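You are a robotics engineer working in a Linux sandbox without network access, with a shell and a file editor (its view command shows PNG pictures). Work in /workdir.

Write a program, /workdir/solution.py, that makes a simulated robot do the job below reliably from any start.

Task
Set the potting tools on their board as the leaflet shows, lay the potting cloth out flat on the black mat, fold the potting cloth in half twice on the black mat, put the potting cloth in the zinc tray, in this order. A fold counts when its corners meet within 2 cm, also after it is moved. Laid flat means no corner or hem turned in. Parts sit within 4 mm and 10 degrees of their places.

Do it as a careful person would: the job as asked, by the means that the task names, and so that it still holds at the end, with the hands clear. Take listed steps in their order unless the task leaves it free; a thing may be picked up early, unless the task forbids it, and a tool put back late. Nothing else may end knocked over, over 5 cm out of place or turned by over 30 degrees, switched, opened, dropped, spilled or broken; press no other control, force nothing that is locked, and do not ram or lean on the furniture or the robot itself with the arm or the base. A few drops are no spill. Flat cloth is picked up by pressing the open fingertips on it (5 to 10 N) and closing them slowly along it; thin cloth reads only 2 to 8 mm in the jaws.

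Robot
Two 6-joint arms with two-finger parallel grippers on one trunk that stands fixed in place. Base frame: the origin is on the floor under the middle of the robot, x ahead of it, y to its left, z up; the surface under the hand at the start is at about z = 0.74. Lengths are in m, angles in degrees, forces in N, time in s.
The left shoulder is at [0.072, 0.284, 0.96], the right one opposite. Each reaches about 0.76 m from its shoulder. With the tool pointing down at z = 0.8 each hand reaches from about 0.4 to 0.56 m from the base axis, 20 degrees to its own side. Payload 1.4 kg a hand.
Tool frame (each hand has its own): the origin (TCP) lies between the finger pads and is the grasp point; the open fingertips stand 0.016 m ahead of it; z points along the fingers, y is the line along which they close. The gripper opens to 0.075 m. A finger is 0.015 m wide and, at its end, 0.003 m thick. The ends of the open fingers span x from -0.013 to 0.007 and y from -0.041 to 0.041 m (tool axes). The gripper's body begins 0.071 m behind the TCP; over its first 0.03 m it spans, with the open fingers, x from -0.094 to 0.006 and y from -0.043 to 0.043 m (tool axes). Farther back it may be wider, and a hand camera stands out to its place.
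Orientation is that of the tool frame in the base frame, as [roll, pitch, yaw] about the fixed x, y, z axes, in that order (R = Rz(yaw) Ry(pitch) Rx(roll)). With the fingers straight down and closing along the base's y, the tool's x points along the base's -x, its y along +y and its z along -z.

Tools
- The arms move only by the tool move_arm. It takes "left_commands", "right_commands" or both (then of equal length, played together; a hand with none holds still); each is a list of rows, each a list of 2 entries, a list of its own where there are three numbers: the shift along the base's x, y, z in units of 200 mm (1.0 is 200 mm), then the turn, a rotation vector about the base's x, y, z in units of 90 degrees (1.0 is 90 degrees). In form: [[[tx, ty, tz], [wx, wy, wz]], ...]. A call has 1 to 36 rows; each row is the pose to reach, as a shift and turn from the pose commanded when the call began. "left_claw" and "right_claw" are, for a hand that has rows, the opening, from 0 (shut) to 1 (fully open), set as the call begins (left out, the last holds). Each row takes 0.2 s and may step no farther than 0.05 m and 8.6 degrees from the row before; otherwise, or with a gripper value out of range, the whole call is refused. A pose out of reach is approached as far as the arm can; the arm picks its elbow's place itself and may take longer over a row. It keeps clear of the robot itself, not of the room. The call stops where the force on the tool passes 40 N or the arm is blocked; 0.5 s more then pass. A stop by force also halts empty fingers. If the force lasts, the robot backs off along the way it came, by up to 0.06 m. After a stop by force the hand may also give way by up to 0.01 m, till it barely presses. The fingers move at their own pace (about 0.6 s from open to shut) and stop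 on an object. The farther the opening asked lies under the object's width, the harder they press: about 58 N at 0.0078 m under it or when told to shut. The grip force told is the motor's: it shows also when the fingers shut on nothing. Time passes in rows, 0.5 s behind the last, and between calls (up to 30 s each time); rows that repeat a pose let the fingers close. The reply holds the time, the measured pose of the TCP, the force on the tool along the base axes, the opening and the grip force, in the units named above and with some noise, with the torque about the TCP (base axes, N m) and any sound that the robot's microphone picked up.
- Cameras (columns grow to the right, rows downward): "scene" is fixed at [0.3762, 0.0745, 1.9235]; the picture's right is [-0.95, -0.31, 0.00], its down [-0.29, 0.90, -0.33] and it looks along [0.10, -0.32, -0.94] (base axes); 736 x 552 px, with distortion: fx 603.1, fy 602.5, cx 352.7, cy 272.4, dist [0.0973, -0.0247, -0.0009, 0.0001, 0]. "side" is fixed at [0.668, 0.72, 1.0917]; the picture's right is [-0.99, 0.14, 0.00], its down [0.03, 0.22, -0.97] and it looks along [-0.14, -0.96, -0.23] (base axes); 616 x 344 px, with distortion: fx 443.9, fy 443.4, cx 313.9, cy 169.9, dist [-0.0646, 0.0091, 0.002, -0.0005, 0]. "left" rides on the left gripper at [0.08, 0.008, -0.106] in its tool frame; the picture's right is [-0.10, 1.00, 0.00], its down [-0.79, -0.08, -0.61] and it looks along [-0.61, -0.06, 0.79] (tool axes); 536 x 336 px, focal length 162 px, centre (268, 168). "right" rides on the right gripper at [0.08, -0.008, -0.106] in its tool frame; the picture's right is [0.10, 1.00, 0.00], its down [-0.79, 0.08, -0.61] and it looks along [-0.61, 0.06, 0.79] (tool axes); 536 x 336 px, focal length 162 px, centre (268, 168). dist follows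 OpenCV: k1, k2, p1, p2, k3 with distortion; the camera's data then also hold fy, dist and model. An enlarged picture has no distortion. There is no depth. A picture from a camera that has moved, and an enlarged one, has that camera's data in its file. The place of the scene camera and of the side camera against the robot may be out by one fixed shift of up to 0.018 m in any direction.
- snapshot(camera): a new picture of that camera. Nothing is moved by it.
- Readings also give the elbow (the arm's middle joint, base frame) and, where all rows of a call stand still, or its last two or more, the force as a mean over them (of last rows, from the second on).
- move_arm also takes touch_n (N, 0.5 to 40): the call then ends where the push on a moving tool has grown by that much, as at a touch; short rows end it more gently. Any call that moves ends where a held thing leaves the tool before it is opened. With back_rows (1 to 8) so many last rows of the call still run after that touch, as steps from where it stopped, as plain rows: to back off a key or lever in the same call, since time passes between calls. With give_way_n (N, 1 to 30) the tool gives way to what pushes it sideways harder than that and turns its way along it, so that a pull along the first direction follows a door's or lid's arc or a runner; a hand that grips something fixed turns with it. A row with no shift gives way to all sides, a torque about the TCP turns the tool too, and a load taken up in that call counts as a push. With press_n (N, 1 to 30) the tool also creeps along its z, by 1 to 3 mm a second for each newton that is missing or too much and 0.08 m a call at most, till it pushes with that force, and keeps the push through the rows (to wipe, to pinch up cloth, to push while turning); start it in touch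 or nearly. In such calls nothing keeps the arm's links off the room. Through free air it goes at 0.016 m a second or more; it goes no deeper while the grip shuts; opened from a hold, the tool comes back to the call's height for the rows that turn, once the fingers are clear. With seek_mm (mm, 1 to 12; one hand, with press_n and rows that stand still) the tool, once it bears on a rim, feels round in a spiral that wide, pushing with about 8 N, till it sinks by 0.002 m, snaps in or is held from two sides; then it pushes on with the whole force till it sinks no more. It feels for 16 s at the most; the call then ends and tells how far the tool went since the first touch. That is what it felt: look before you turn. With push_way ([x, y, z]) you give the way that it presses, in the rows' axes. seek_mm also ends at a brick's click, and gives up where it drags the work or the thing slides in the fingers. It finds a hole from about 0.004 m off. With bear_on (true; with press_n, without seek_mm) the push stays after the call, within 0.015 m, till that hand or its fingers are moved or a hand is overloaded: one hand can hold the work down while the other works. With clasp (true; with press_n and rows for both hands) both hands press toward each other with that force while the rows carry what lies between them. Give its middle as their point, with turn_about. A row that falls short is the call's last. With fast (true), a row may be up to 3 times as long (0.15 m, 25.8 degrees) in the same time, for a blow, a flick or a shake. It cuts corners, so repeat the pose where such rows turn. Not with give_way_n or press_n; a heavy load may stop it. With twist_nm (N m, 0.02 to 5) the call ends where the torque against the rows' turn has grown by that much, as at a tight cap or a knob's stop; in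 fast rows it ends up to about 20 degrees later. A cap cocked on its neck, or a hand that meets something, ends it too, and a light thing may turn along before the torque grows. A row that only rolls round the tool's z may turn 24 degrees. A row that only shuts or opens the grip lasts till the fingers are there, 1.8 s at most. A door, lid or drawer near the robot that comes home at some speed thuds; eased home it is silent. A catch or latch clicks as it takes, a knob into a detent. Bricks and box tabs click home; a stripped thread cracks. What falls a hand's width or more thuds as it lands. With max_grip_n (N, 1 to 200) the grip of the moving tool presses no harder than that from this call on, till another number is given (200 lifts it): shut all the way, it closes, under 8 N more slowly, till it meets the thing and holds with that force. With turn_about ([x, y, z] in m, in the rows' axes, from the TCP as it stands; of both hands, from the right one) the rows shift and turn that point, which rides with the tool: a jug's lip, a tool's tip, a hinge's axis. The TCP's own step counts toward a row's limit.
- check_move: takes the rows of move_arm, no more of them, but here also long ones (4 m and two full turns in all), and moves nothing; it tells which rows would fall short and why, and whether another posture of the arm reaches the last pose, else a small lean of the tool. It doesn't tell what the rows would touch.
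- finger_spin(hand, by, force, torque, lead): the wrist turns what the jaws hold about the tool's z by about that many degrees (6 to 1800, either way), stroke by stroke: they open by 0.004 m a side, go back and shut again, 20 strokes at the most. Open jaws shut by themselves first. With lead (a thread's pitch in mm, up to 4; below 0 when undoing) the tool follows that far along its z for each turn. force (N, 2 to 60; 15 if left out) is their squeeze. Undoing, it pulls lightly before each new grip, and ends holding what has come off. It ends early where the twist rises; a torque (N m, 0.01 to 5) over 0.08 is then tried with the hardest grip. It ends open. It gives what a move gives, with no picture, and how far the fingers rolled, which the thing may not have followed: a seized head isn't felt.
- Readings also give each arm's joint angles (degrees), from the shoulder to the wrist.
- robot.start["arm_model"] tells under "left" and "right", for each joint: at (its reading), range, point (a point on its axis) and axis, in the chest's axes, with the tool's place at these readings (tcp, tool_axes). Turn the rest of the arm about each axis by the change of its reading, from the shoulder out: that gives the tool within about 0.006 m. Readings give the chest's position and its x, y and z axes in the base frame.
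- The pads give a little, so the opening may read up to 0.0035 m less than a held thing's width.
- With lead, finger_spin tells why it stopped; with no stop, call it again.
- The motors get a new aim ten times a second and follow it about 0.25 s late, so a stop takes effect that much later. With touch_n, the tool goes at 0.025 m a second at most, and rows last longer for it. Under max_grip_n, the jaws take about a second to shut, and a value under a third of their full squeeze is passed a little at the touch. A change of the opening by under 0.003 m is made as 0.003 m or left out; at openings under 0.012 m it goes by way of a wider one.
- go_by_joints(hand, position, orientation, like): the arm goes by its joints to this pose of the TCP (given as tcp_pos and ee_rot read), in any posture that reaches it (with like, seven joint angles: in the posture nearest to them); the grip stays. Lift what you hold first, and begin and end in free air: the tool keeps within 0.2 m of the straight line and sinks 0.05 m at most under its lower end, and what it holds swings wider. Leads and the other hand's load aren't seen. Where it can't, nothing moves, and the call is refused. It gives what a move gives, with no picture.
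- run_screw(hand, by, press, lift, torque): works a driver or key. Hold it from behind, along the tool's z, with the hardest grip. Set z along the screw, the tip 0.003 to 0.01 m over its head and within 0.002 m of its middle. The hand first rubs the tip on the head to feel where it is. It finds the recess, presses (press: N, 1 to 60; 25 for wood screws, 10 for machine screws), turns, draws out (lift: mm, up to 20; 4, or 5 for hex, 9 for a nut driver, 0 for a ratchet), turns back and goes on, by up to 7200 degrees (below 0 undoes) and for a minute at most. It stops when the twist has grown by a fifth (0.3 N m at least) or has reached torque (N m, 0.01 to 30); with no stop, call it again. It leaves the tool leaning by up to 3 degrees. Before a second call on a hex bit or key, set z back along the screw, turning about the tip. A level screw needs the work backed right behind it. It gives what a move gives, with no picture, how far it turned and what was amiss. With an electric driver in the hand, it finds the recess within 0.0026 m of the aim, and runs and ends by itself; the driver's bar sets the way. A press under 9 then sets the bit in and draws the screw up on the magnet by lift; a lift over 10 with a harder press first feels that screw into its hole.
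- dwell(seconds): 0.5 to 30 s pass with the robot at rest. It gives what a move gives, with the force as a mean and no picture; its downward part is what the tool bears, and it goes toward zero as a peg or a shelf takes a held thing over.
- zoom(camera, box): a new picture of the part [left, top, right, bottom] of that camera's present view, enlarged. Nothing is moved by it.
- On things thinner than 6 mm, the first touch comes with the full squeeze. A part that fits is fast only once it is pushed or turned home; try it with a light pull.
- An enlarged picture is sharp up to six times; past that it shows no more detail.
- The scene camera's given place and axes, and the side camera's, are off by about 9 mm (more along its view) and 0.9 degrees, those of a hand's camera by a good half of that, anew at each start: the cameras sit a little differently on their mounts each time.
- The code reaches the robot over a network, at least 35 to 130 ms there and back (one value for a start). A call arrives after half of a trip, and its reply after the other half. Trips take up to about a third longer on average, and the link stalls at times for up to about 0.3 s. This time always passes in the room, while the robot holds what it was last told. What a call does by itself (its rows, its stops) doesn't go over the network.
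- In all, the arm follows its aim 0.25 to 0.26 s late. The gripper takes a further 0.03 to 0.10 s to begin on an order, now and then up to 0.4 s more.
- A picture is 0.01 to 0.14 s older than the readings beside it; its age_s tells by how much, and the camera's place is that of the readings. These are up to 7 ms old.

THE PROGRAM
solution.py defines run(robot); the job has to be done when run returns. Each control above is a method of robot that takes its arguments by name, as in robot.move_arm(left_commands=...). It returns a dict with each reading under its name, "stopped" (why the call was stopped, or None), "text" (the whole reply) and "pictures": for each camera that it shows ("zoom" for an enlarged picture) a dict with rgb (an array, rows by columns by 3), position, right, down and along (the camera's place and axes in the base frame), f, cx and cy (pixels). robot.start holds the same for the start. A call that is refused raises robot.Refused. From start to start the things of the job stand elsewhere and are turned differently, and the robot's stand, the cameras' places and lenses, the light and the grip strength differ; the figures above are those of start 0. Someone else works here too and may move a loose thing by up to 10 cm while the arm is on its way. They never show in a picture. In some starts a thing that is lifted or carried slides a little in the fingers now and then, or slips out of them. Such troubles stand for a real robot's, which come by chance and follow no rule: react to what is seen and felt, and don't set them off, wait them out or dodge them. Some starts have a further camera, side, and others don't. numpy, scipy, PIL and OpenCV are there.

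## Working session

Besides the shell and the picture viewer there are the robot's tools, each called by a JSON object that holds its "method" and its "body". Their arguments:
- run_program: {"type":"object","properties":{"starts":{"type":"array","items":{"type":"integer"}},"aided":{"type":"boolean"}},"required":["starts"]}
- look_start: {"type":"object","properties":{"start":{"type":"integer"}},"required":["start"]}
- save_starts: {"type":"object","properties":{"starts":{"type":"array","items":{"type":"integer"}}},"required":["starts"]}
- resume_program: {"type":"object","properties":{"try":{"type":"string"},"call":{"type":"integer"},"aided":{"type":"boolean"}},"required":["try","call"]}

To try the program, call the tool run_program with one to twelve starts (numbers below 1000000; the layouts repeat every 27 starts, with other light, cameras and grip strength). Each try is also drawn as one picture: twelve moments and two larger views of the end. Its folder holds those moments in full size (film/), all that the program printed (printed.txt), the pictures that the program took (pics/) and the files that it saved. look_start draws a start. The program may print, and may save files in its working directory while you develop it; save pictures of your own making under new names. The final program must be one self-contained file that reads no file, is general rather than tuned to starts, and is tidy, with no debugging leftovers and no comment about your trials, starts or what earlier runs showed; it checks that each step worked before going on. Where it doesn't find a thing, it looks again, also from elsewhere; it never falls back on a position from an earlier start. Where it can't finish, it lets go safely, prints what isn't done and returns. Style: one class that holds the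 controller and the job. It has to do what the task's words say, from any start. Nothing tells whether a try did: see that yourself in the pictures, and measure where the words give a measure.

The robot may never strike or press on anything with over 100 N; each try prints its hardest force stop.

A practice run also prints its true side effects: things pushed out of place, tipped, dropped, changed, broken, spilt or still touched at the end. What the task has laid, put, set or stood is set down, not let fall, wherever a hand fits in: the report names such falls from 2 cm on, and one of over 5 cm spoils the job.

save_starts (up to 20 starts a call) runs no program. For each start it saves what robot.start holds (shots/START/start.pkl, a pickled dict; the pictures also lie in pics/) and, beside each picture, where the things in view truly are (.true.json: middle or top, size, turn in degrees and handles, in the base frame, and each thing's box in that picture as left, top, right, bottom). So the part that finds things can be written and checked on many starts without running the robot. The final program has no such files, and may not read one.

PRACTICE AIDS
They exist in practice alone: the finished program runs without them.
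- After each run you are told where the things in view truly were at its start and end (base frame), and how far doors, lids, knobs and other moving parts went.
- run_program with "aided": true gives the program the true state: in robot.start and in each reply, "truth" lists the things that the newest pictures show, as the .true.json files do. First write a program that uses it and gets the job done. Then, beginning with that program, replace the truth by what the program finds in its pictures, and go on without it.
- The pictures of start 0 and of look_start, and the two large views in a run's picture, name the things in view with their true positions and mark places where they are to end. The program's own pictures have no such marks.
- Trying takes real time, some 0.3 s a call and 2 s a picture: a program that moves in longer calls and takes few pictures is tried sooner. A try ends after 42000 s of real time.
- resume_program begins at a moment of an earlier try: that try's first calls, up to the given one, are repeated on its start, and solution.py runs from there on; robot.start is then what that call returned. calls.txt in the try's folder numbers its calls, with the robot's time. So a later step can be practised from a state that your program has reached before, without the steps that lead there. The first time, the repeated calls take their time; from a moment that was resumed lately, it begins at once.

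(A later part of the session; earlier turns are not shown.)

```bash
cd /workdir && sed -n 1042,1062p runs/035_start7/dev.txt | cut -c1-120; sed -n 421,429p runs/035_start9/dev.txt | cut -c1-120; sed -n 30,256p src/b_vision.py
```

```text
   pinch right lean 40 0.0 [[-1, -1, 26], [-26, -23, 6], [-24, -27, 5]]
   board share 0.86 [-0.  -0.1]
   tray score 1.97 [0. 0.]
FOLD 017_fold2 share 0.514 {'01': [1, -5, 10], '23': [9, 12, -6]} top 0.762 t 1754 n 1472
   shove left [ -9. -26.   0.] cost 1.0 lean 32 share 0.86 126
   haul left [-12. -37.   0.] miss 2.8 [ 1.7  0.1  0.4  4.1 -2.1 -0.1] [3.4, 6.4, -1.2]
   board share 0.62 [ -33.7 -106.6]
   tray score 1.97 [0. 0.]
   shove left [32. 31.  0.] cost 0.8 lean 27 share 0.35 49
   board share 0.40 [3.5 9.2]
   tray score 1.97 [0. 0.]
   shove left [17. 17.  0.] cost 0.8 lean 27 share 0.28 37
   board share 0.40 [-1.9 -7.4]
   tray score 1.97 [0. 0.]
   shove left [39. 38.  0.] cost 0.8 lean 23 share 0.31 40
   board share 0.39 [0.  1.7]
   tray score 1.97 [ 0.  -2.5]
   shove left [19. 23.  0.] cost 1.1 lean 27 share 0.33 45
   board share 0.37 [1.2 2.9]
   tray score 1.98 [0.  2.5]
RETURN True ([522.0, 462.0], 72.0) ([474.0, -309.0], -16.0)
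   fold2 52.98616663005457 False
   board share 0.89 [-0.   0.2]
   tray score 1.94 [0. 0.]
FOLD 015_fold2 share 0.499 {'01': [-8, -14, -2], '23': [6, 7, 2]} top 0.761 t 1475 n 906
   shove left [  23. -105.    0.] cost 1.8 lean 38 share 0.86 143
   haul left [  26. -116.    0.] miss 2.0 [ 2.3  2.   0.5  6.4 -2.4 -0.6] [-2.7, 7.0, 7.7]
   board share 0.52 [  99.7 -101.7]
   tray score 1.94 [0. 0.]
RETURN False ([540.0, 442.0], 176.0) ([482.0, -306.0], -17.0)
    red, green, blue = f.transpose(2, 0, 1)
    table = (green > 1.1 * red) & (green > 1.03 * blue) & (green > 50) & (blue > 0.72 * green) & (red > 0.65 * green)
    return TABLE_GREEN / np.median(f[table], 0) if table.mean() > 0.01 else None


def develop(cam, gain):
    """Adds the balanced picture and its logarithmic colour coordinates to a camera."""
    raw = cv2.GaussianBlur(cam.rgb.astype(np.float32), (0, 0), 0.6)
    burnt = np.clip((raw.max(2, keepdims=True) - 235) / 20, 0, 1) * (raw.min(2, keepdims=True) > 225)
    cam.image = (raw * (gain * (1 - burnt) + gain.mean() * burnt)).astype(np.float32)
    logs = np.log(cam.image + 8)
    cam.tones = np.dstack([logs[..., 0] - logs[..., 1], logs[..., 2] - logs[..., 1], logs[..., 1]])
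    cam.maps = {}
    return cam


def likeness(cam, colour):
    """How much each pixel has this colour (0 to 1); several colours may be joined by '+'."""
    if colour not in cam.maps:
        if "+" in colour:
            cam.maps[colour] = np.max([likeness(cam, c) for c in colour.split("+")], 0)
        else:
            *ranges, soft = COLOURS[colour]
            inside = [np.minimum(cam.tones[..., i] - low, high - cam.tones[..., i]) / s
                      for i, ((low, high), s) in enumerate(zip(ranges, (soft, soft, 0.25)))]
            cam.maps[colour] = np.clip(np.min(inside, 0) + 0.5, 0, 1).astype(np.float32)
    return cam.maps[colour]


def box_outline(middle, half, step, corner=0.0015):
    """Points on a level rectangle's sides with their outward normals."""
    points, normals = [], []
    for axis, sign in itertools.product((0, 1), (1, -1)):
        reach = half[1 - axis] - corner
        along = np.linspace(-reach, reach, max(2, int(2 * reach / step) + 1))
        p, n = np.zeros((len(along), 3)), np.zeros((len(along), 3))
        p[:, axis], p[:, 1 - axis], n[:, axis] = sign * half[axis], along, sign
        points.append(p + [middle[0], middle[1], 0])
        normals.append(n)
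    return np.concatenate(points), np.concatenate(normals)


def box_grid(middle, half, step, z=0.0):
    xs, ys = (np.linspace(m - h, m + h, max(1, round(2 * h / step) + 1)) if h else [m] for m, h in zip(middle, half))
    return lift_to(np.array(list(itertools.product(xs, ys))), z)


def edge(points, normals, inside, outside=None, tangents=None):
    """A stretch of outline in a thing's own frame, with the colours on its two sides."""
    tangents = np.cross(UP, normals) if tangents is None else tangents
    return NS(points=points, normals=normals, tangents=tangents, inside=inside, outside=outside)


def stands_out(inside, outside, inner, outer):
    """How well an outline shows, by its colour's likeness and by the picture's values on its two sides."""
    step = np.linalg.norm((inner - outer) / (inner + outer + 60), axis=-1)
    return inside * (1 - 0.4 * outside) * 1.2 * step / (step + 0.025)


def trace(cam, T, edges, reach, hidden=None):
    """Looks for each outline point within reach pixels across the outline; gives model points, pixels and normals."""
    found, tried = [], 0
    offsets = np.arange(-reach - 3, reach + 3.01, 0.5)
    for e in edges:
        P = apply(T, e.points)
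        u = project(cam, P)
        usable = in_view(cam, u, 3) & ((P - cam.T[:3, 3]) @ cam.T[:3, 2] > 0.02)
        if hidden is not None:
            usable &= sample(hidden, u[None])[0] == 0
        if not usable.any():
            continue
        P, u = P[usable], u[usable]
        tried += len(P)
        t = project(cam, P + 5e-4 * e.tangents[usable] @ T[:3, :3].T) - u
        m = np.stack([t[:, 1], -t[:, 0]], 1) / (np.linalg.norm(t, axis=1, keepdims=True) + 1e-9)
        m *= np.where(((project(cam, P + 5e-4 * e.normals[usable] @ T[:3, :3].T) - u) * m).sum(1) < 0, -1, 1)[:, None]
        line = u[:, None] + offsets[None, :, None] * m[:, None]

        def sides(colour):
            mean = ndimage.uniform_filter1d(sample(likeness(cam, colour), line), 4, axis=1)
            return mean[:, 2:-9], mean[:, 10:-1]

        profile = sample(cam.image, line)
        before, after = sides(e.inside)
        if e.outside:
            score = np.minimum(before - after, sides(e.outside)[1] * 1.3)
        else:
            score = stands_out(before, after, profile[:, 2:-9], profile[:, 9:-2])
        score = score * in_view(cam, line[:, 6:-5]) * (1 - 0.25 * np.abs(offsets[6:-5]) / (reach + 3))
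        slope = np.linalg.norm(profile[:, 2:] - profile[:, :-2], axis=2)
        rows = np.arange(len(P))[:, None]
        near = np.clip(score.argmax(1)[:, None] + 5 + np.arange(-4, 5), 1, slope.shape[1] - 2)
        peak = near[rows[:, 0], (slope[rows, near] * np.hanning(15)[3:-3]).argmax(1)]
        a, b, c = slope[rows, peak[:, None] + [-1, 0, 1]].T
        offset = offsets[peak + 1] + 0.5 * np.clip(0.5 * (a - c) / np.minimum(a - 2 * b + c, -1e-6), -1, 1)
        good = score.max(1) > 0.35
        found.append((e.points[usable][good], (u + offset[:, None] * m)[good], m[good]))
    if not found:
        return NS(points=np.zeros((0, 3)), pixels=np.zeros((0, 2)), normals=np.zeros((0, 2)), tried=0)
    points, pixels, normals = (np.concatenate(x) for x in zip(*found))
    return NS(points=points, pixels=pixels, normals=normals, tried=tried)


def fit_outlines(views, spread, reaches, start=None, tolerance=1.0):
    """Fits parameters with a normal prior of this spread; views(v) lists (camera, pose, edges, hidden) to be matched."""
    spread = np.asarray(spread, float)
    v = np.zeros(len(spread)) if start is None else np.asarray(start, float) / spread
    for reach in reaches:
        traces = [trace(cam, T, edges() if callable(edges) else edges, reach, hidden)
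                  for cam, T, edges, hidden in views(v * spread)]
        scale = max(reach / 4, 0.5 * tolerance)

        def misses(w):
            return np.concatenate([((project(cam, apply(T, t.points)) - t.pixels) * t.normals).sum(1)
                                   for (cam, T, _, _), t in zip(views(w * spread), traces)])

        for _ in range(4):
            miss = misses(v)
            J = np.stack([(misses(v + 1e-3 * d) - miss) / 1e-3 for d in np.eye(len(v))], 1)
            weight = 1 / (1 + (miss / scale) ** 2) / (3 * scale) ** 2
            information = (J.T * weight) @ J + np.eye(len(v))
            v = v - np.linalg.solve(information, (J.T * weight) @ miss + v)
    good = np.abs(misses(v)) < tolerance
    return NS(v=v * spread, good=int(good.sum()), share=good.sum() / max(1, sum(t.tried for t in traces)),
              covariance=np.linalg.inv(information) * np.outer(spread, spread))


def nudged(T, v):
    """A pose turned about its own origin by v[:3] and shifted by v[3:], both along the outer axes."""
    return pose(turn(v[:3]) @ T[:3, :3], T[:3, 3] + v[3:6])


def slid(T, v):
    return nudged(T, np.array([0, 0, v[2], v[0], v[1], 0]))


def pattern_scores(cam, pattern, poses):
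    """How well a pattern of (points, colour, weight) shows at each of the poses (n x 4 x 4)."""
    total = np.zeros(len(poses))
    for points, colour, weight in pattern:
        image = likeness(cam, colour)
        for i in range(0, len(poses), 8000):
            T = poses[i:i + 8000]
            P = points @ T[:, :3, :3].transpose(0, 2, 1) + T[:, None, :3, 3]
            total[i:i + 8000] += weight * sample(image, project(cam, P)).mean(1)
    return total


def level_poses(places, yaws, base=None):
    """Every place with every heading, as n x 4 x 4 poses; base turns the thing first."""
    R = Rotation.from_rotvec(np.outer(yaws, UP)).as_matrix()
    T = np.tile(np.eye(4), (len(places), len(yaws), 1, 1))
    T[..., :3, :3] = R if base is None else R @ base
    T[..., :3, 3] = np.asarray(places)[:, None]
    return T.reshape(-1, 4, 4)


def best_match(cam, pattern, poses, step, yaw_step, keep=6):
    """The pose where a pattern shows best, refined round the best candidates, and its score."""
    scores = pattern_scores(cam, pattern, poses)
    best = poses[np.argsort(-scores)[:keep]]
    for _ in range(3):
        step, yaw_step = step / 2, yaw_step / 2
        moves = [np.array(m) * [step, step, yaw_step] for m in itertools.product((0, -1, 1), repeat=3)]
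        trials = np.array([[slid(T, m) for m in moves] for T in best])
        scores = pattern_scores(cam, pattern, trials.reshape(-1, 4, 4)).reshape(len(best), -1)
        best = trials[np.arange(len(best)), scores.argmax(1)]
    return best[scores.max(1).argmax()], float(scores.max())


def places_of_colour(cam, colour, z, step, beside=None):
    """Grid places on the level z, over the table's part of the room, where the colour shows, if need be beside another."""
    grid, image = box_grid((0.45, 0.0), (0.5, 1.05), step, z), likeness(cam, colour)
    if beside:
        image = image * (cv2.blur(likeness(cam, beside), (19, 19)) > 0.3)
    return grid[sample(image, project(cam, grid)[None])[0] > 0.4]


# ---------------------------------------------------------------- mat, board, tray and leaflet

TABLE_Z, MAT_Z, TRAY_Z, BOARD_Z = 0.74, 0.742, 0.7445, 0.7608
MAT_HALF = np.array([0.225, 0.225])
TRAY_HALF, TRAY_RIM = np.array([0.16, 0.145]), 0.012
BOARD_HALF, BOARD_THICK = np.array([0.092, 0.175]), 0.02
TAGS = {"white": 0.01, "purple": -0.03, "blue": -0.07, "yellow": -0.11, "red": -0.15}
TAG_X, TAG_HALF = 0.0415, np.array([0.032, 0.008])

MAT_EDGES = [edge(*box_outline((0, 0), MAT_HALF, 0.008), "mat", "table")]
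TAG_EDGES = [edge(*box_outline((TAG_X, y), TAG_HALF, 0.003), colour, "wood") for colour, y in TAGS.items()]
MAT_PATTERN = [(box_outline((0, 0), MAT_HALF - 0.02, 0.03)[0], "mat", 1.0),
               (box_outline((0, 0), MAT_HALF - 0.02, 0.03)[0], "table", -2.0),
               (box_outline((0, 0), MAT_HALF + 0.02, 0.03)[0], "table", 1.5)]
BOARD_PATTERN = [(box_grid((TAG_X, y), (0.024, 0), 0.016), colour, 0.16) for colour, y in TAGS.items()] + [
    (box_outline((0, 0), BOARD_HALF - 0.008, 0.03)[0], "wood", 0.6),
    (box_outline((0, 0), BOARD_HALF + 0.014, 0.03)[0], "table+mat", 0.5)]
TRAY_PATTERN = [(box_outline((0, 0), TRAY_HALF - 0.012, 0.025)[0], "zinc", 1.0),
                (box_outline((0, 0), TRAY_HALF - 0.012, 0.025)[0], "table", -1.0),
                (box_outline((0, 0), TRAY_HALF + 0.012, 0.025)[0], "zinc", -0.5),
                (box_outline((0, 0), TRAY_HALF + 0.012, 0.025)[0], "table+mat", 1.0)]


def board_edges(cam, board):
    """The tags, and those of the board's top edges that this camera sees against the table."""
    points, normals = box_outline((0, 0), BOARD_HALF, 0.004)
    far = ((apply(inverse(board), cam.T[:3, 3]) - points) * normals).sum(1) < 0
    return TAG_EDGES + [edge(points[far], normals[far], "wood", "table+mat")]


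def find_mat(cam):
    places = box_grid((0.45, 0.0), (0.24, 0.51), 0.03, MAT_Z)
    return best_match(cam, MAT_PATTERN, level_poses(places, np.radians(np.arange(0, 90, 7.5))), 0.03, 0.13)


def find_board(cam):
    """The board is sought with one of its tags on that tag's colour."""
    poses = [level_poses(places_of_colour(cam, colour, BOARD_Z, 0.01, beside), np.radians(np.arange(0, 360, 6)))
             @ pose(p=[-TAG_X, -TAGS[colour], 0]) for colour, beside in (("blue", None), ("purple", None), ("red", None), ("white", "wood"))]
    poses = np.concatenate(poses)
    return best_match(cam, BOARD_PATTERN, poses, 0.012, 0.1, 12) if len(poses) else (None, 0.0)


def find_tray(cam, known=None):
    """The tray's pose and score; of its two like headings, the one nearer to a known pose's."""
    places = box_grid(*(((0.45, 0.0), (0.39, 0.9)) if known is None else (known[:2, 3], (0.16, 0.16))), 0.02, TRAY_Z + 0.008)
    yaws = np.radians(np.arange(-90, 90, 9)) + (0 if known is None else heading(known[:, 0]))
    T, score = best_match(cam, TRAY_PATTERN, level_poses(places, yaws), 0.02, 0.16, 12)
    return shifted(T, [0, 0, -0.008]), score
```

```bash
cd /workdir && cat > t54.py <<'EOF'
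import pickle,glob,cv2,numpy as np
I={}
for f in sorted(glob.glob('runs/033_start*/p_*_look.pkl')):
    d=pickle.load(open(f,'rb'))
    if d['item'].split()[0] in('white','purple','blue','yellow','red'): I.setdefault(d['item'],[]).append((f,d))
from dev import *
rows=[]
for n,L in I.items():
    r=[]
    for f,d in L[::max(1,len(L)//5)][:5]:
        cam=NS(**d['cam']);cam.rgb=cv2.imdecode(cam.rgb,1)
        u=project(cam,apply(d['P'],box_corners([.08,0,0],[.03,.016,.012])));c=u.mean(0);s=np.ptp(u,axis=0).max()/2*.95
        M=np.array([[150/s,0,150-c[0]*150/s],[0,150/s,150-c[1]*150/s]])
        r.append(cv2.warpAffine(cam.rgb[...,::-1],M*.8,(240,240),flags=cv2.INTER_CUBIC))
    rows.append(np.hstack(r))
cv2.imwrite('tmp/m.png',np.vstack(rows))
EOF
python t54.py
```

```text
(no output)
```

View /workdir/tmp/m.png

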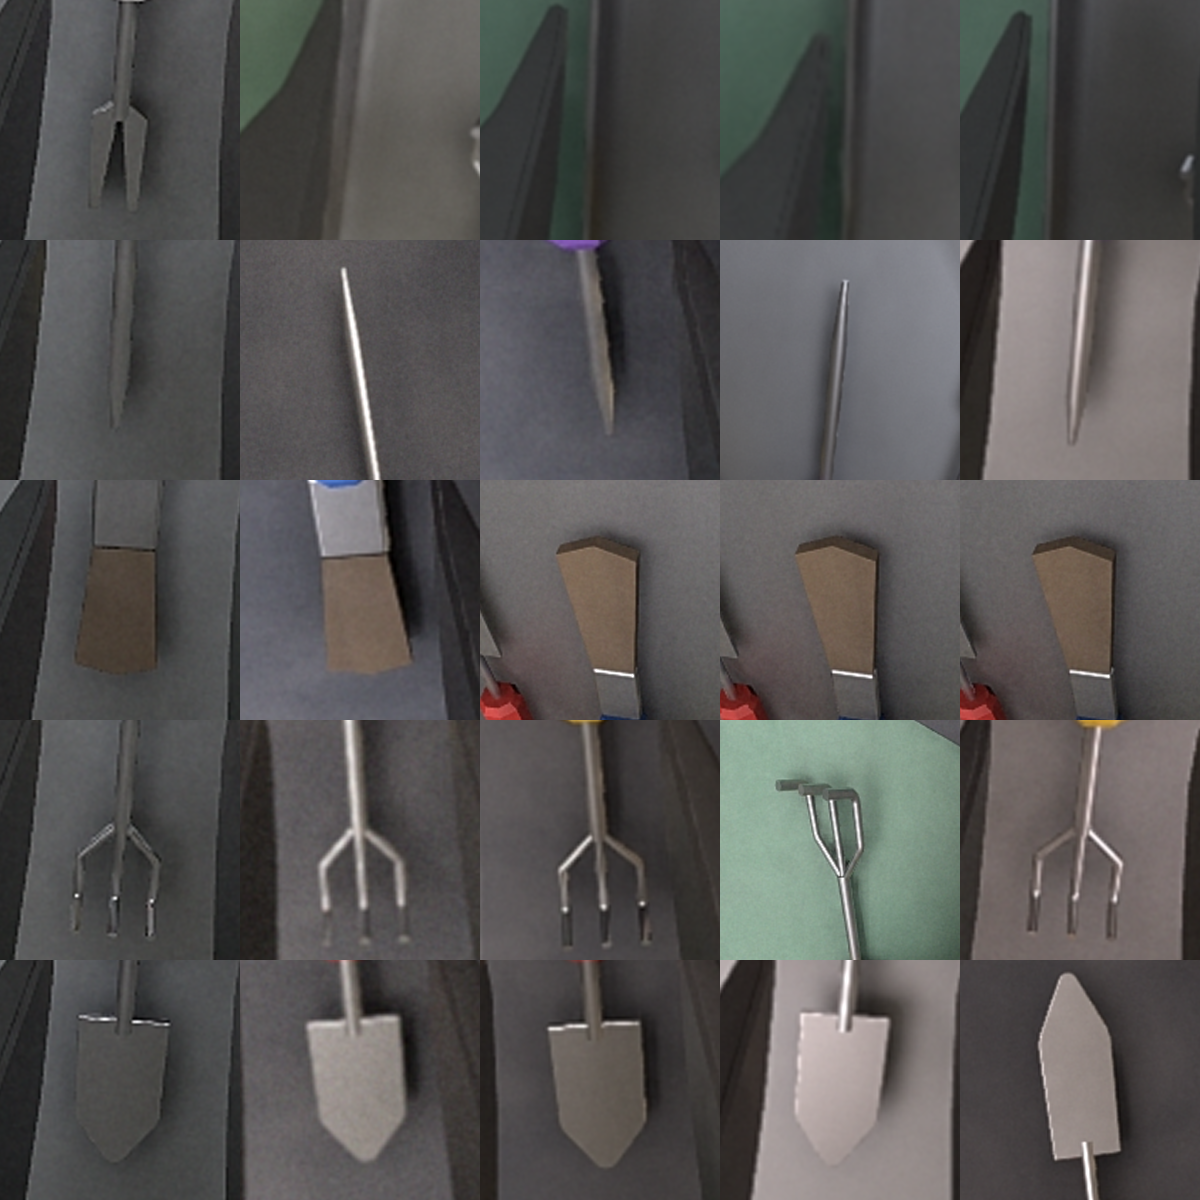

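```bash
cd /workdir && grep -A9 "MOVE purple" runs/035_start1/dev.txt | grep -v "stay\|board share\|tray sc" | cut -c1-150; cat > t54.py <<'EOF'
import pickle,glob,cv2,numpy as np
from dev import *
I={}
for f in sorted(glob.glob('runs/03[23]_start*/p_*.pkl')):
    if 'board' in f: continue
    d=pickle.load(open(f,'rb'))
    if d['item'].split()[0] in('white','blue','yellow','red'): I.setdefault(d['item'],[]).append((f,d))
rows=[]
X,Y=np.meshgrid(np.arange(35,112,.1),np.arange(-16,16,.1));G=np.stack([X,Y,0*X],-1)/1e3
for n,L in I.items():
    S=[]
    for f,d in L:
        cam=NS(**d['cam']);cam.rgb=cv2.imdecode(cam.rgb,1)
        if unit(apply(inverse(d['P']),cam.T[:3,3])-[.08,0,0])[2]<.9: continue
        g=cv2.GaussianBlur(np.log(sample(cam.rgb.astype(np.float32),project(cam,apply(d['P'],G)))+8),(0,0),2)
        S.append(np.minimum(np.sqrt((np.gradient(g,axis=0)**2+np.gradient(g,axis=1)**2).sum(2)),.04).astype(np.float32))
    A=np.mean(S,0)
    for _ in range(3):
        A=(A+A[::-1])/2;sh=np.array([cv2.minMaxLoc(cv2.matchTemplate(cv2.copyMakeBorder(s,20,20,20,20,0),A,cv2.TM_CCORR))[3] for s in S])-20;sh=sh-np.median(sh,0)*[1,0]
        A=np.mean([np.roll(s,(-int(k[1]),-int(k[0])),(0,1)) for s,k in zip(S,sh)],0)
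    print(n,len(L),len(S),sh.std(0))
    im=cv2.cvtColor((A/A.max()*255).astype(np.uint8),8)
    for x in range(40,112,10):
        for y in range(-15,16,5): cv2.circle(im,(int((x-35)*10),int((y+16)*10)),2,(0,0,255),-1)
        cv2.putText(im,str(x),(int((x-35)*10)-10,25),0,.45,(0,255,255))
    rows.append(im)
cv2.imwrite('tmp/m.png',np.vstack([np.hstack(rows[:2]),np.hstack(rows[2:])]))
EOF
python t54.py
```

```text
MOVE purple dibber right relay cost 4.7 lean -0 h 0.826 to [ 0.28 -0.08] t 530
   look right 0.80 0.87 [-2.8 -3.8 -0.9] err [-5 -4  0] 1 tilt 0
   floor 2.8 of 10.5 [-0.1, 0.5, 6.2]
   grip right 0.0174 [[0.5, -0.6, 0.9], [0.0, 0.2, -0.1]]
   in hand 0.83 0.78 [[-1.2, -0.2, -3.8], [-0.0, 3.1, -0.2]] err [-2  3  2] -0 tilt 1
   above [[0.2, 0.5, -0.3], [0.2, -0.0, -0.0]]
   down [[-1.0, -0.4, -0.7], [-0.0, 0.1, -0.2]] [0.0, 0.4, 4.5]
MOVE purple dibber left seat cost 2.4 lean 8 h 0.827 to [0.42 0.54] t 561
   look left 0.79 0.82 [-4.5 -5.9  0.8] err [-6 -3  1] -0 tilt 0
   floor 2.3 of 10.5 [-0.9, 1.1, 6.7]
   grip left 0.0174 [[1.2, -0.1, 1.9], [-0.1, 0.1, -0.4]]
   in hand 0.80 0.73 [[-0.3, -0.8, -0.7], [-0.0, -0.1, 0.2]] err [-3 -1  1] 0 tilt 1
   seat 1.00 236 [-0.1  0.4 -0.1 -2.8 -0.5  1.2] sd [0.3 0.4 0.3]
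   above [[0.7, -0.6, -0.0], [-0.1, -0.1, -0.1]]
   down [[1.5, -0.7, 3.8], [-0.2, -0.2, -0.2]] [-0.6, -0.4, 7.1]
   seat 0.98 305 [ 0.   0.3  0.  -2.9  1.4  1.6] sd [0.3 0.2 0.4]
   sits 0.91 0.86 [[-1.8, -1.8, -0.9], [0.5, -0.1, 1.5]] TRUE [-0.8 -3.2 -2.8] 2 tilt 32
white fork 51 4 [0. 3.]
blue brush 47 16 [2.4992 1.5297]
yellow rake 62 23 [4.1247 2.7622]
red spade 49 16 [6.6259 2.1506]
```

View /workdir/tmp/m.png

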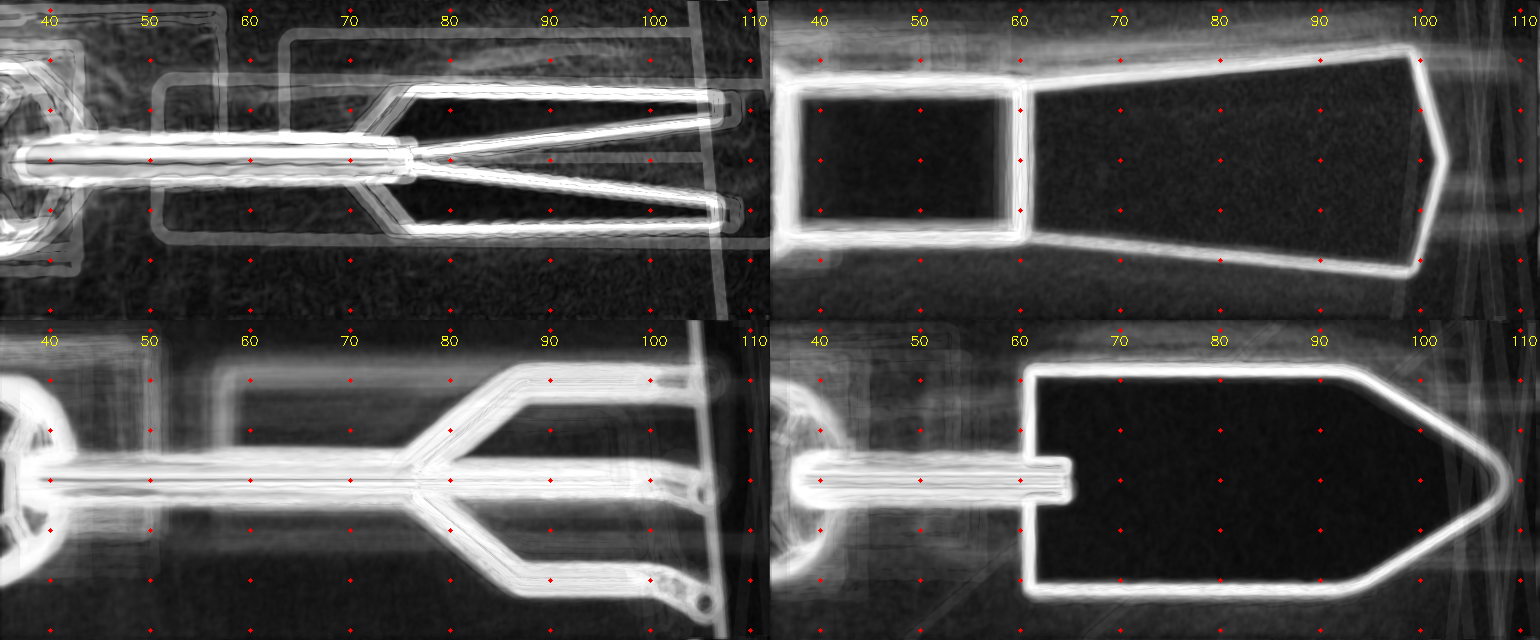

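```bash
cd /workdir && cat > t55.py <<'EOF'
import re,glob,sys
for f in sorted(sum([glob.glob('runs/%s_*/dev.txt'%a) for a in sys.argv[1:]],[])):
    t=open(f).read();o=[]
    for b in t.split('MOVE ')[1:]:
        if b.split()[0] in('white','purple','blue','yellow','red') and ' seat cost' in b.split('\n')[0] and 'sits' in b:
            d=re.findall(r'down \[\[(.*?)\]',b)[-1];s=re.search(r'sits .*?\[\[(.*?)\].*?(TRUE.*)?\n',b);h=re.findall(r'in hand .*?\[\[(.*?)\]',b)[-1]
            o.append('%s h%s d%s y%s %s'%(b[0],h.split(', ')[2],d.split(', ')[2],s.group(1).split(', ')[1],' '.join((s.group(2) or '').replace('[',' ').replace(']','').split()[2::4])))
    print(f[5:-8],' | '.join(o))
EOF
python t55.py 033 035; cat > t54.py <<'EOF'
import pickle,glob,cv2,numpy as np
from dev import *
X,Y=np.meshgrid(np.arange(-55,60,.15),np.arange(-24,24,.15));G=np.stack([X,Y,0*X-3],-1)/1e3;R=[]
for f in sorted(glob.glob('runs/033_start*/p_*sits.pkl')):
    d=pickle.load(open(f,'rb'))
    if d['item'].split()[0] in('blue','yellow','red','purple'):
        cam=NS(**d['cam']);cam.rgb=cv2.imdecode(cam.rgb,1);R.append(sample(cam.rgb,project(cam,apply(d['P'],G)))[...,::-1])
R=R[::len(R)//4][:4]
cv2.imwrite('tmp/m.png',(255*(np.vstack([np.hstack(R[:2]),np.hstack(R[2:])])/255)**.7).astype(np.uint8))
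EOF
python t54.py
```

```text
033_start1 w h-0.1 d1.5 y-0.3 -1.4 0 | p h-0.3 d3.2 y-1.2 -2.2 0 | b h0.2 d3.4 y0.3 -0.4 0 | y h0.0 d4.9 y0.9 0.5 0 | r h-0.4 d3.1 y-0.9 -1.1 0
033_start12 p h-1.5 d1.5 y-0.4 -0.6 0 | b h1.3 d2.5 y0.4 1. 0 | y h0.8 d2.9 y-0.1 -0. 0 | r h-0.8 d1.0 y-0.1 0.2 0
033_start14 p h1.4 d2.6 y-1.1 -1.1 0 | b h-1.7 d-0.3 y1.0 1.4 0 | y h-0.9 d-2.1 y2.0 1.5 6 | r h-2.7 d0.6 y-0.8 -0.5 0
033_start15 w h2.1 d2.8 y-0.3 -0.2 0 | p h0.4 d1.3 y0.8 1. 0 | b h-2.9 d-1.0 y0.4 1.1 0 | y h1.4 d3.4 y0.7 0.9 0 | r h-0.2 d4.1 y-0.9 -0.8 0
033_start3 p h-2.8 d0.2 y0.9 0.9 0 | b h-4.9 d3.2 y-3.0 -3.5 3 | y h0.6 d6.0 y-1.1 -0.7 37 | r h-0.6 d2.8 y0.2 0.1 0
033_start4 p h-0.4 d0.8 y-2.1 -1.5 0 | b h-1.9 d1.3 y-1.0 -1.5 0 | y h-0.0 d-1.4 y-0.6 -0.7 0 | r h-0.5 d0.3 y-0.3 0.1 0
033_start7 w h0.9 d-0.2 y-2.7 -2.3 1 | p h1.0 d2.4 y0.7 1. 1 | b h2.0 d3.0 y-1.3 -1.6 1 | y h0.9 d2.5 y0.7 0.6 1 | r h0.8 d2.2 y0.3 1.1 1
033_start9 w h-0.4 d2.0 y1.6 0.2 2 | p h-0.3 d4.2 y1.1 0.2 45 | b h0.5 d0.9 y-0.1 -0.8 0 | y h0.7 d1.9 y0.8 0.8 1 | r h0.1 d0.1 y-1.3 -1.6 0
035_start1 w h1.8 d4.4 y-0.9 -1.1 0 | p h-0.7 d3.8 y-1.8 -3.2 32 | b h0.3 d3.9 y0.3 -0. 0 | y h0.9 d4.4 y0.6 0.6 0 | r h-0.8 d2.1 y-0.8 -0.5 0
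035_start22 w h-0.9 d0.8 y0.3 0.3 0 | p h-0.6 d2.0 y-1.3 -1.7 0 | b h-1.0 d-0.2 y-0.7 0. 0 | y h-1.9 d0.9 y-0.3 -0.3 0 | r h0.7 d2.8 y-0.4 -0.7 90
035_start7 w h2.5 d4.4 y0.8 1.3 0 | p h1.4 d4.1 y0.8 1.4 1 | b h-0.2 d1.8 y1.3 0.4 0 | y h-0.8 d4.1 y1.0 0.8 1
035_start9 w h1.7 d3.8 y0.4 0.6 0 | p h0.9 d2.0 y0.1 0.4 0 | b h-2.1 d-1.8 y0.3 0.4 0 | y h0.2 d-0.5 y-1.2 -1.2 0 | r h0.7 d2.1 y-3.0 -2.3 1
```

View /workdir/tmp/m.png

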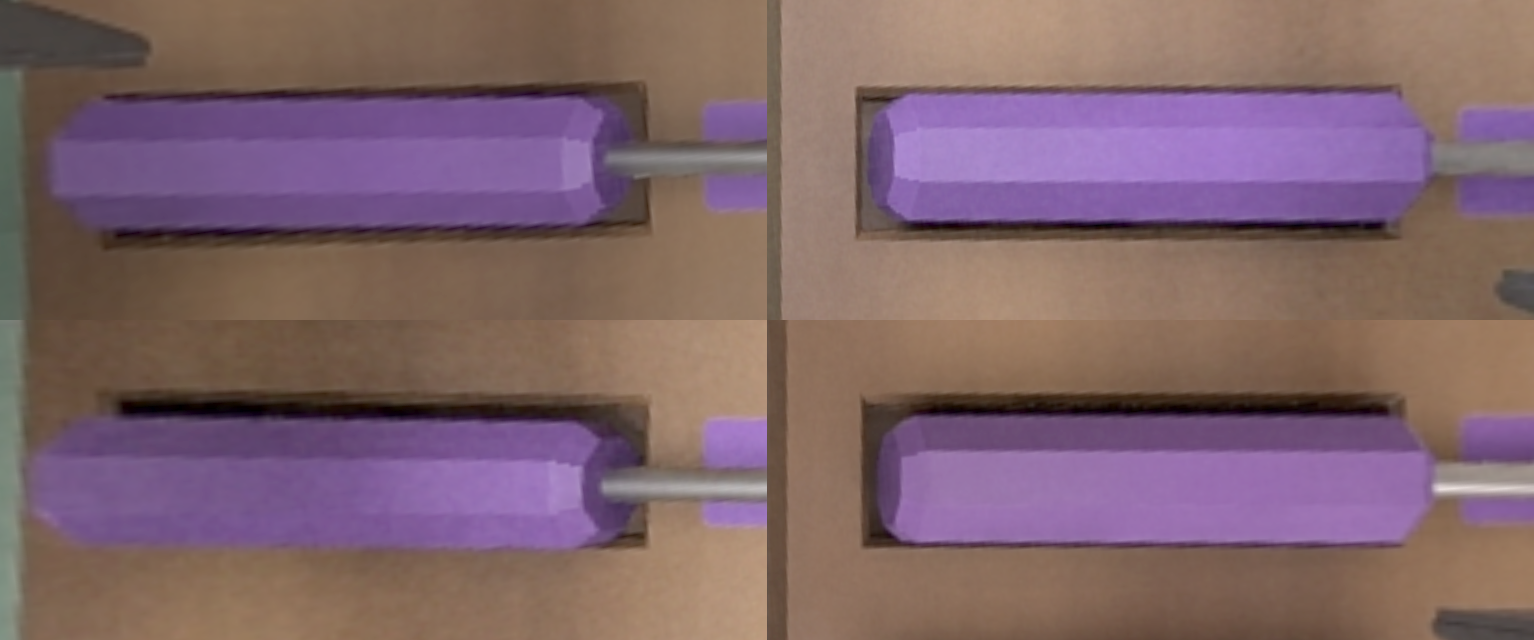

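```bash
cd /workdir && wc -l src/*.py exp/*.py
```

```text
   206 src/a_geom.py
   256 src/b_vision.py
   107 src/c_body.py
   102 src/d_space.py
   189 src/e_cloth_vision.py
   275 src/f_items.py
   270 src/g_arms.py
   177 src/h_plan.py
   387 src/k_items.py
   161 src/m_room.py
   442 src/p_cloth.py
   198 src/q_fold.py
    35 exp/base.py
     8 exp/c0.py
     9 exp/c1.py
    16 exp/c2.py
    14 exp/c3.py
    26 exp/c4.py
    19 exp/c5.py
    11 exp/c6.py
    17 exp/c7.py
    26 exp/cal2.py
    16 exp/calib.py
    63 exp/clib.py
    21 exp/d1.py
    16 exp/d2.py
    21 exp/d3.py
    53 exp/devhead.py
     9 exp/e1.py
    14 exp/e2.py
    22 exp/e3.py
    11 exp/e4.py
     7 exp/e5.py
    15 exp/fric.py
    15 exp/g2.py
    33 exp/geo.py
     9 exp/i1.py
    20 exp/i2.py
    19 exp/ilib.py
    22 exp/k1.py
    24 exp/m1.py
     6 exp/p1.py
    77 exp/plib.py
    34 exp/q1.py
     2 exp/q2.py
    42 exp/q3.py
    29 exp/s1.py
  3551 total
```

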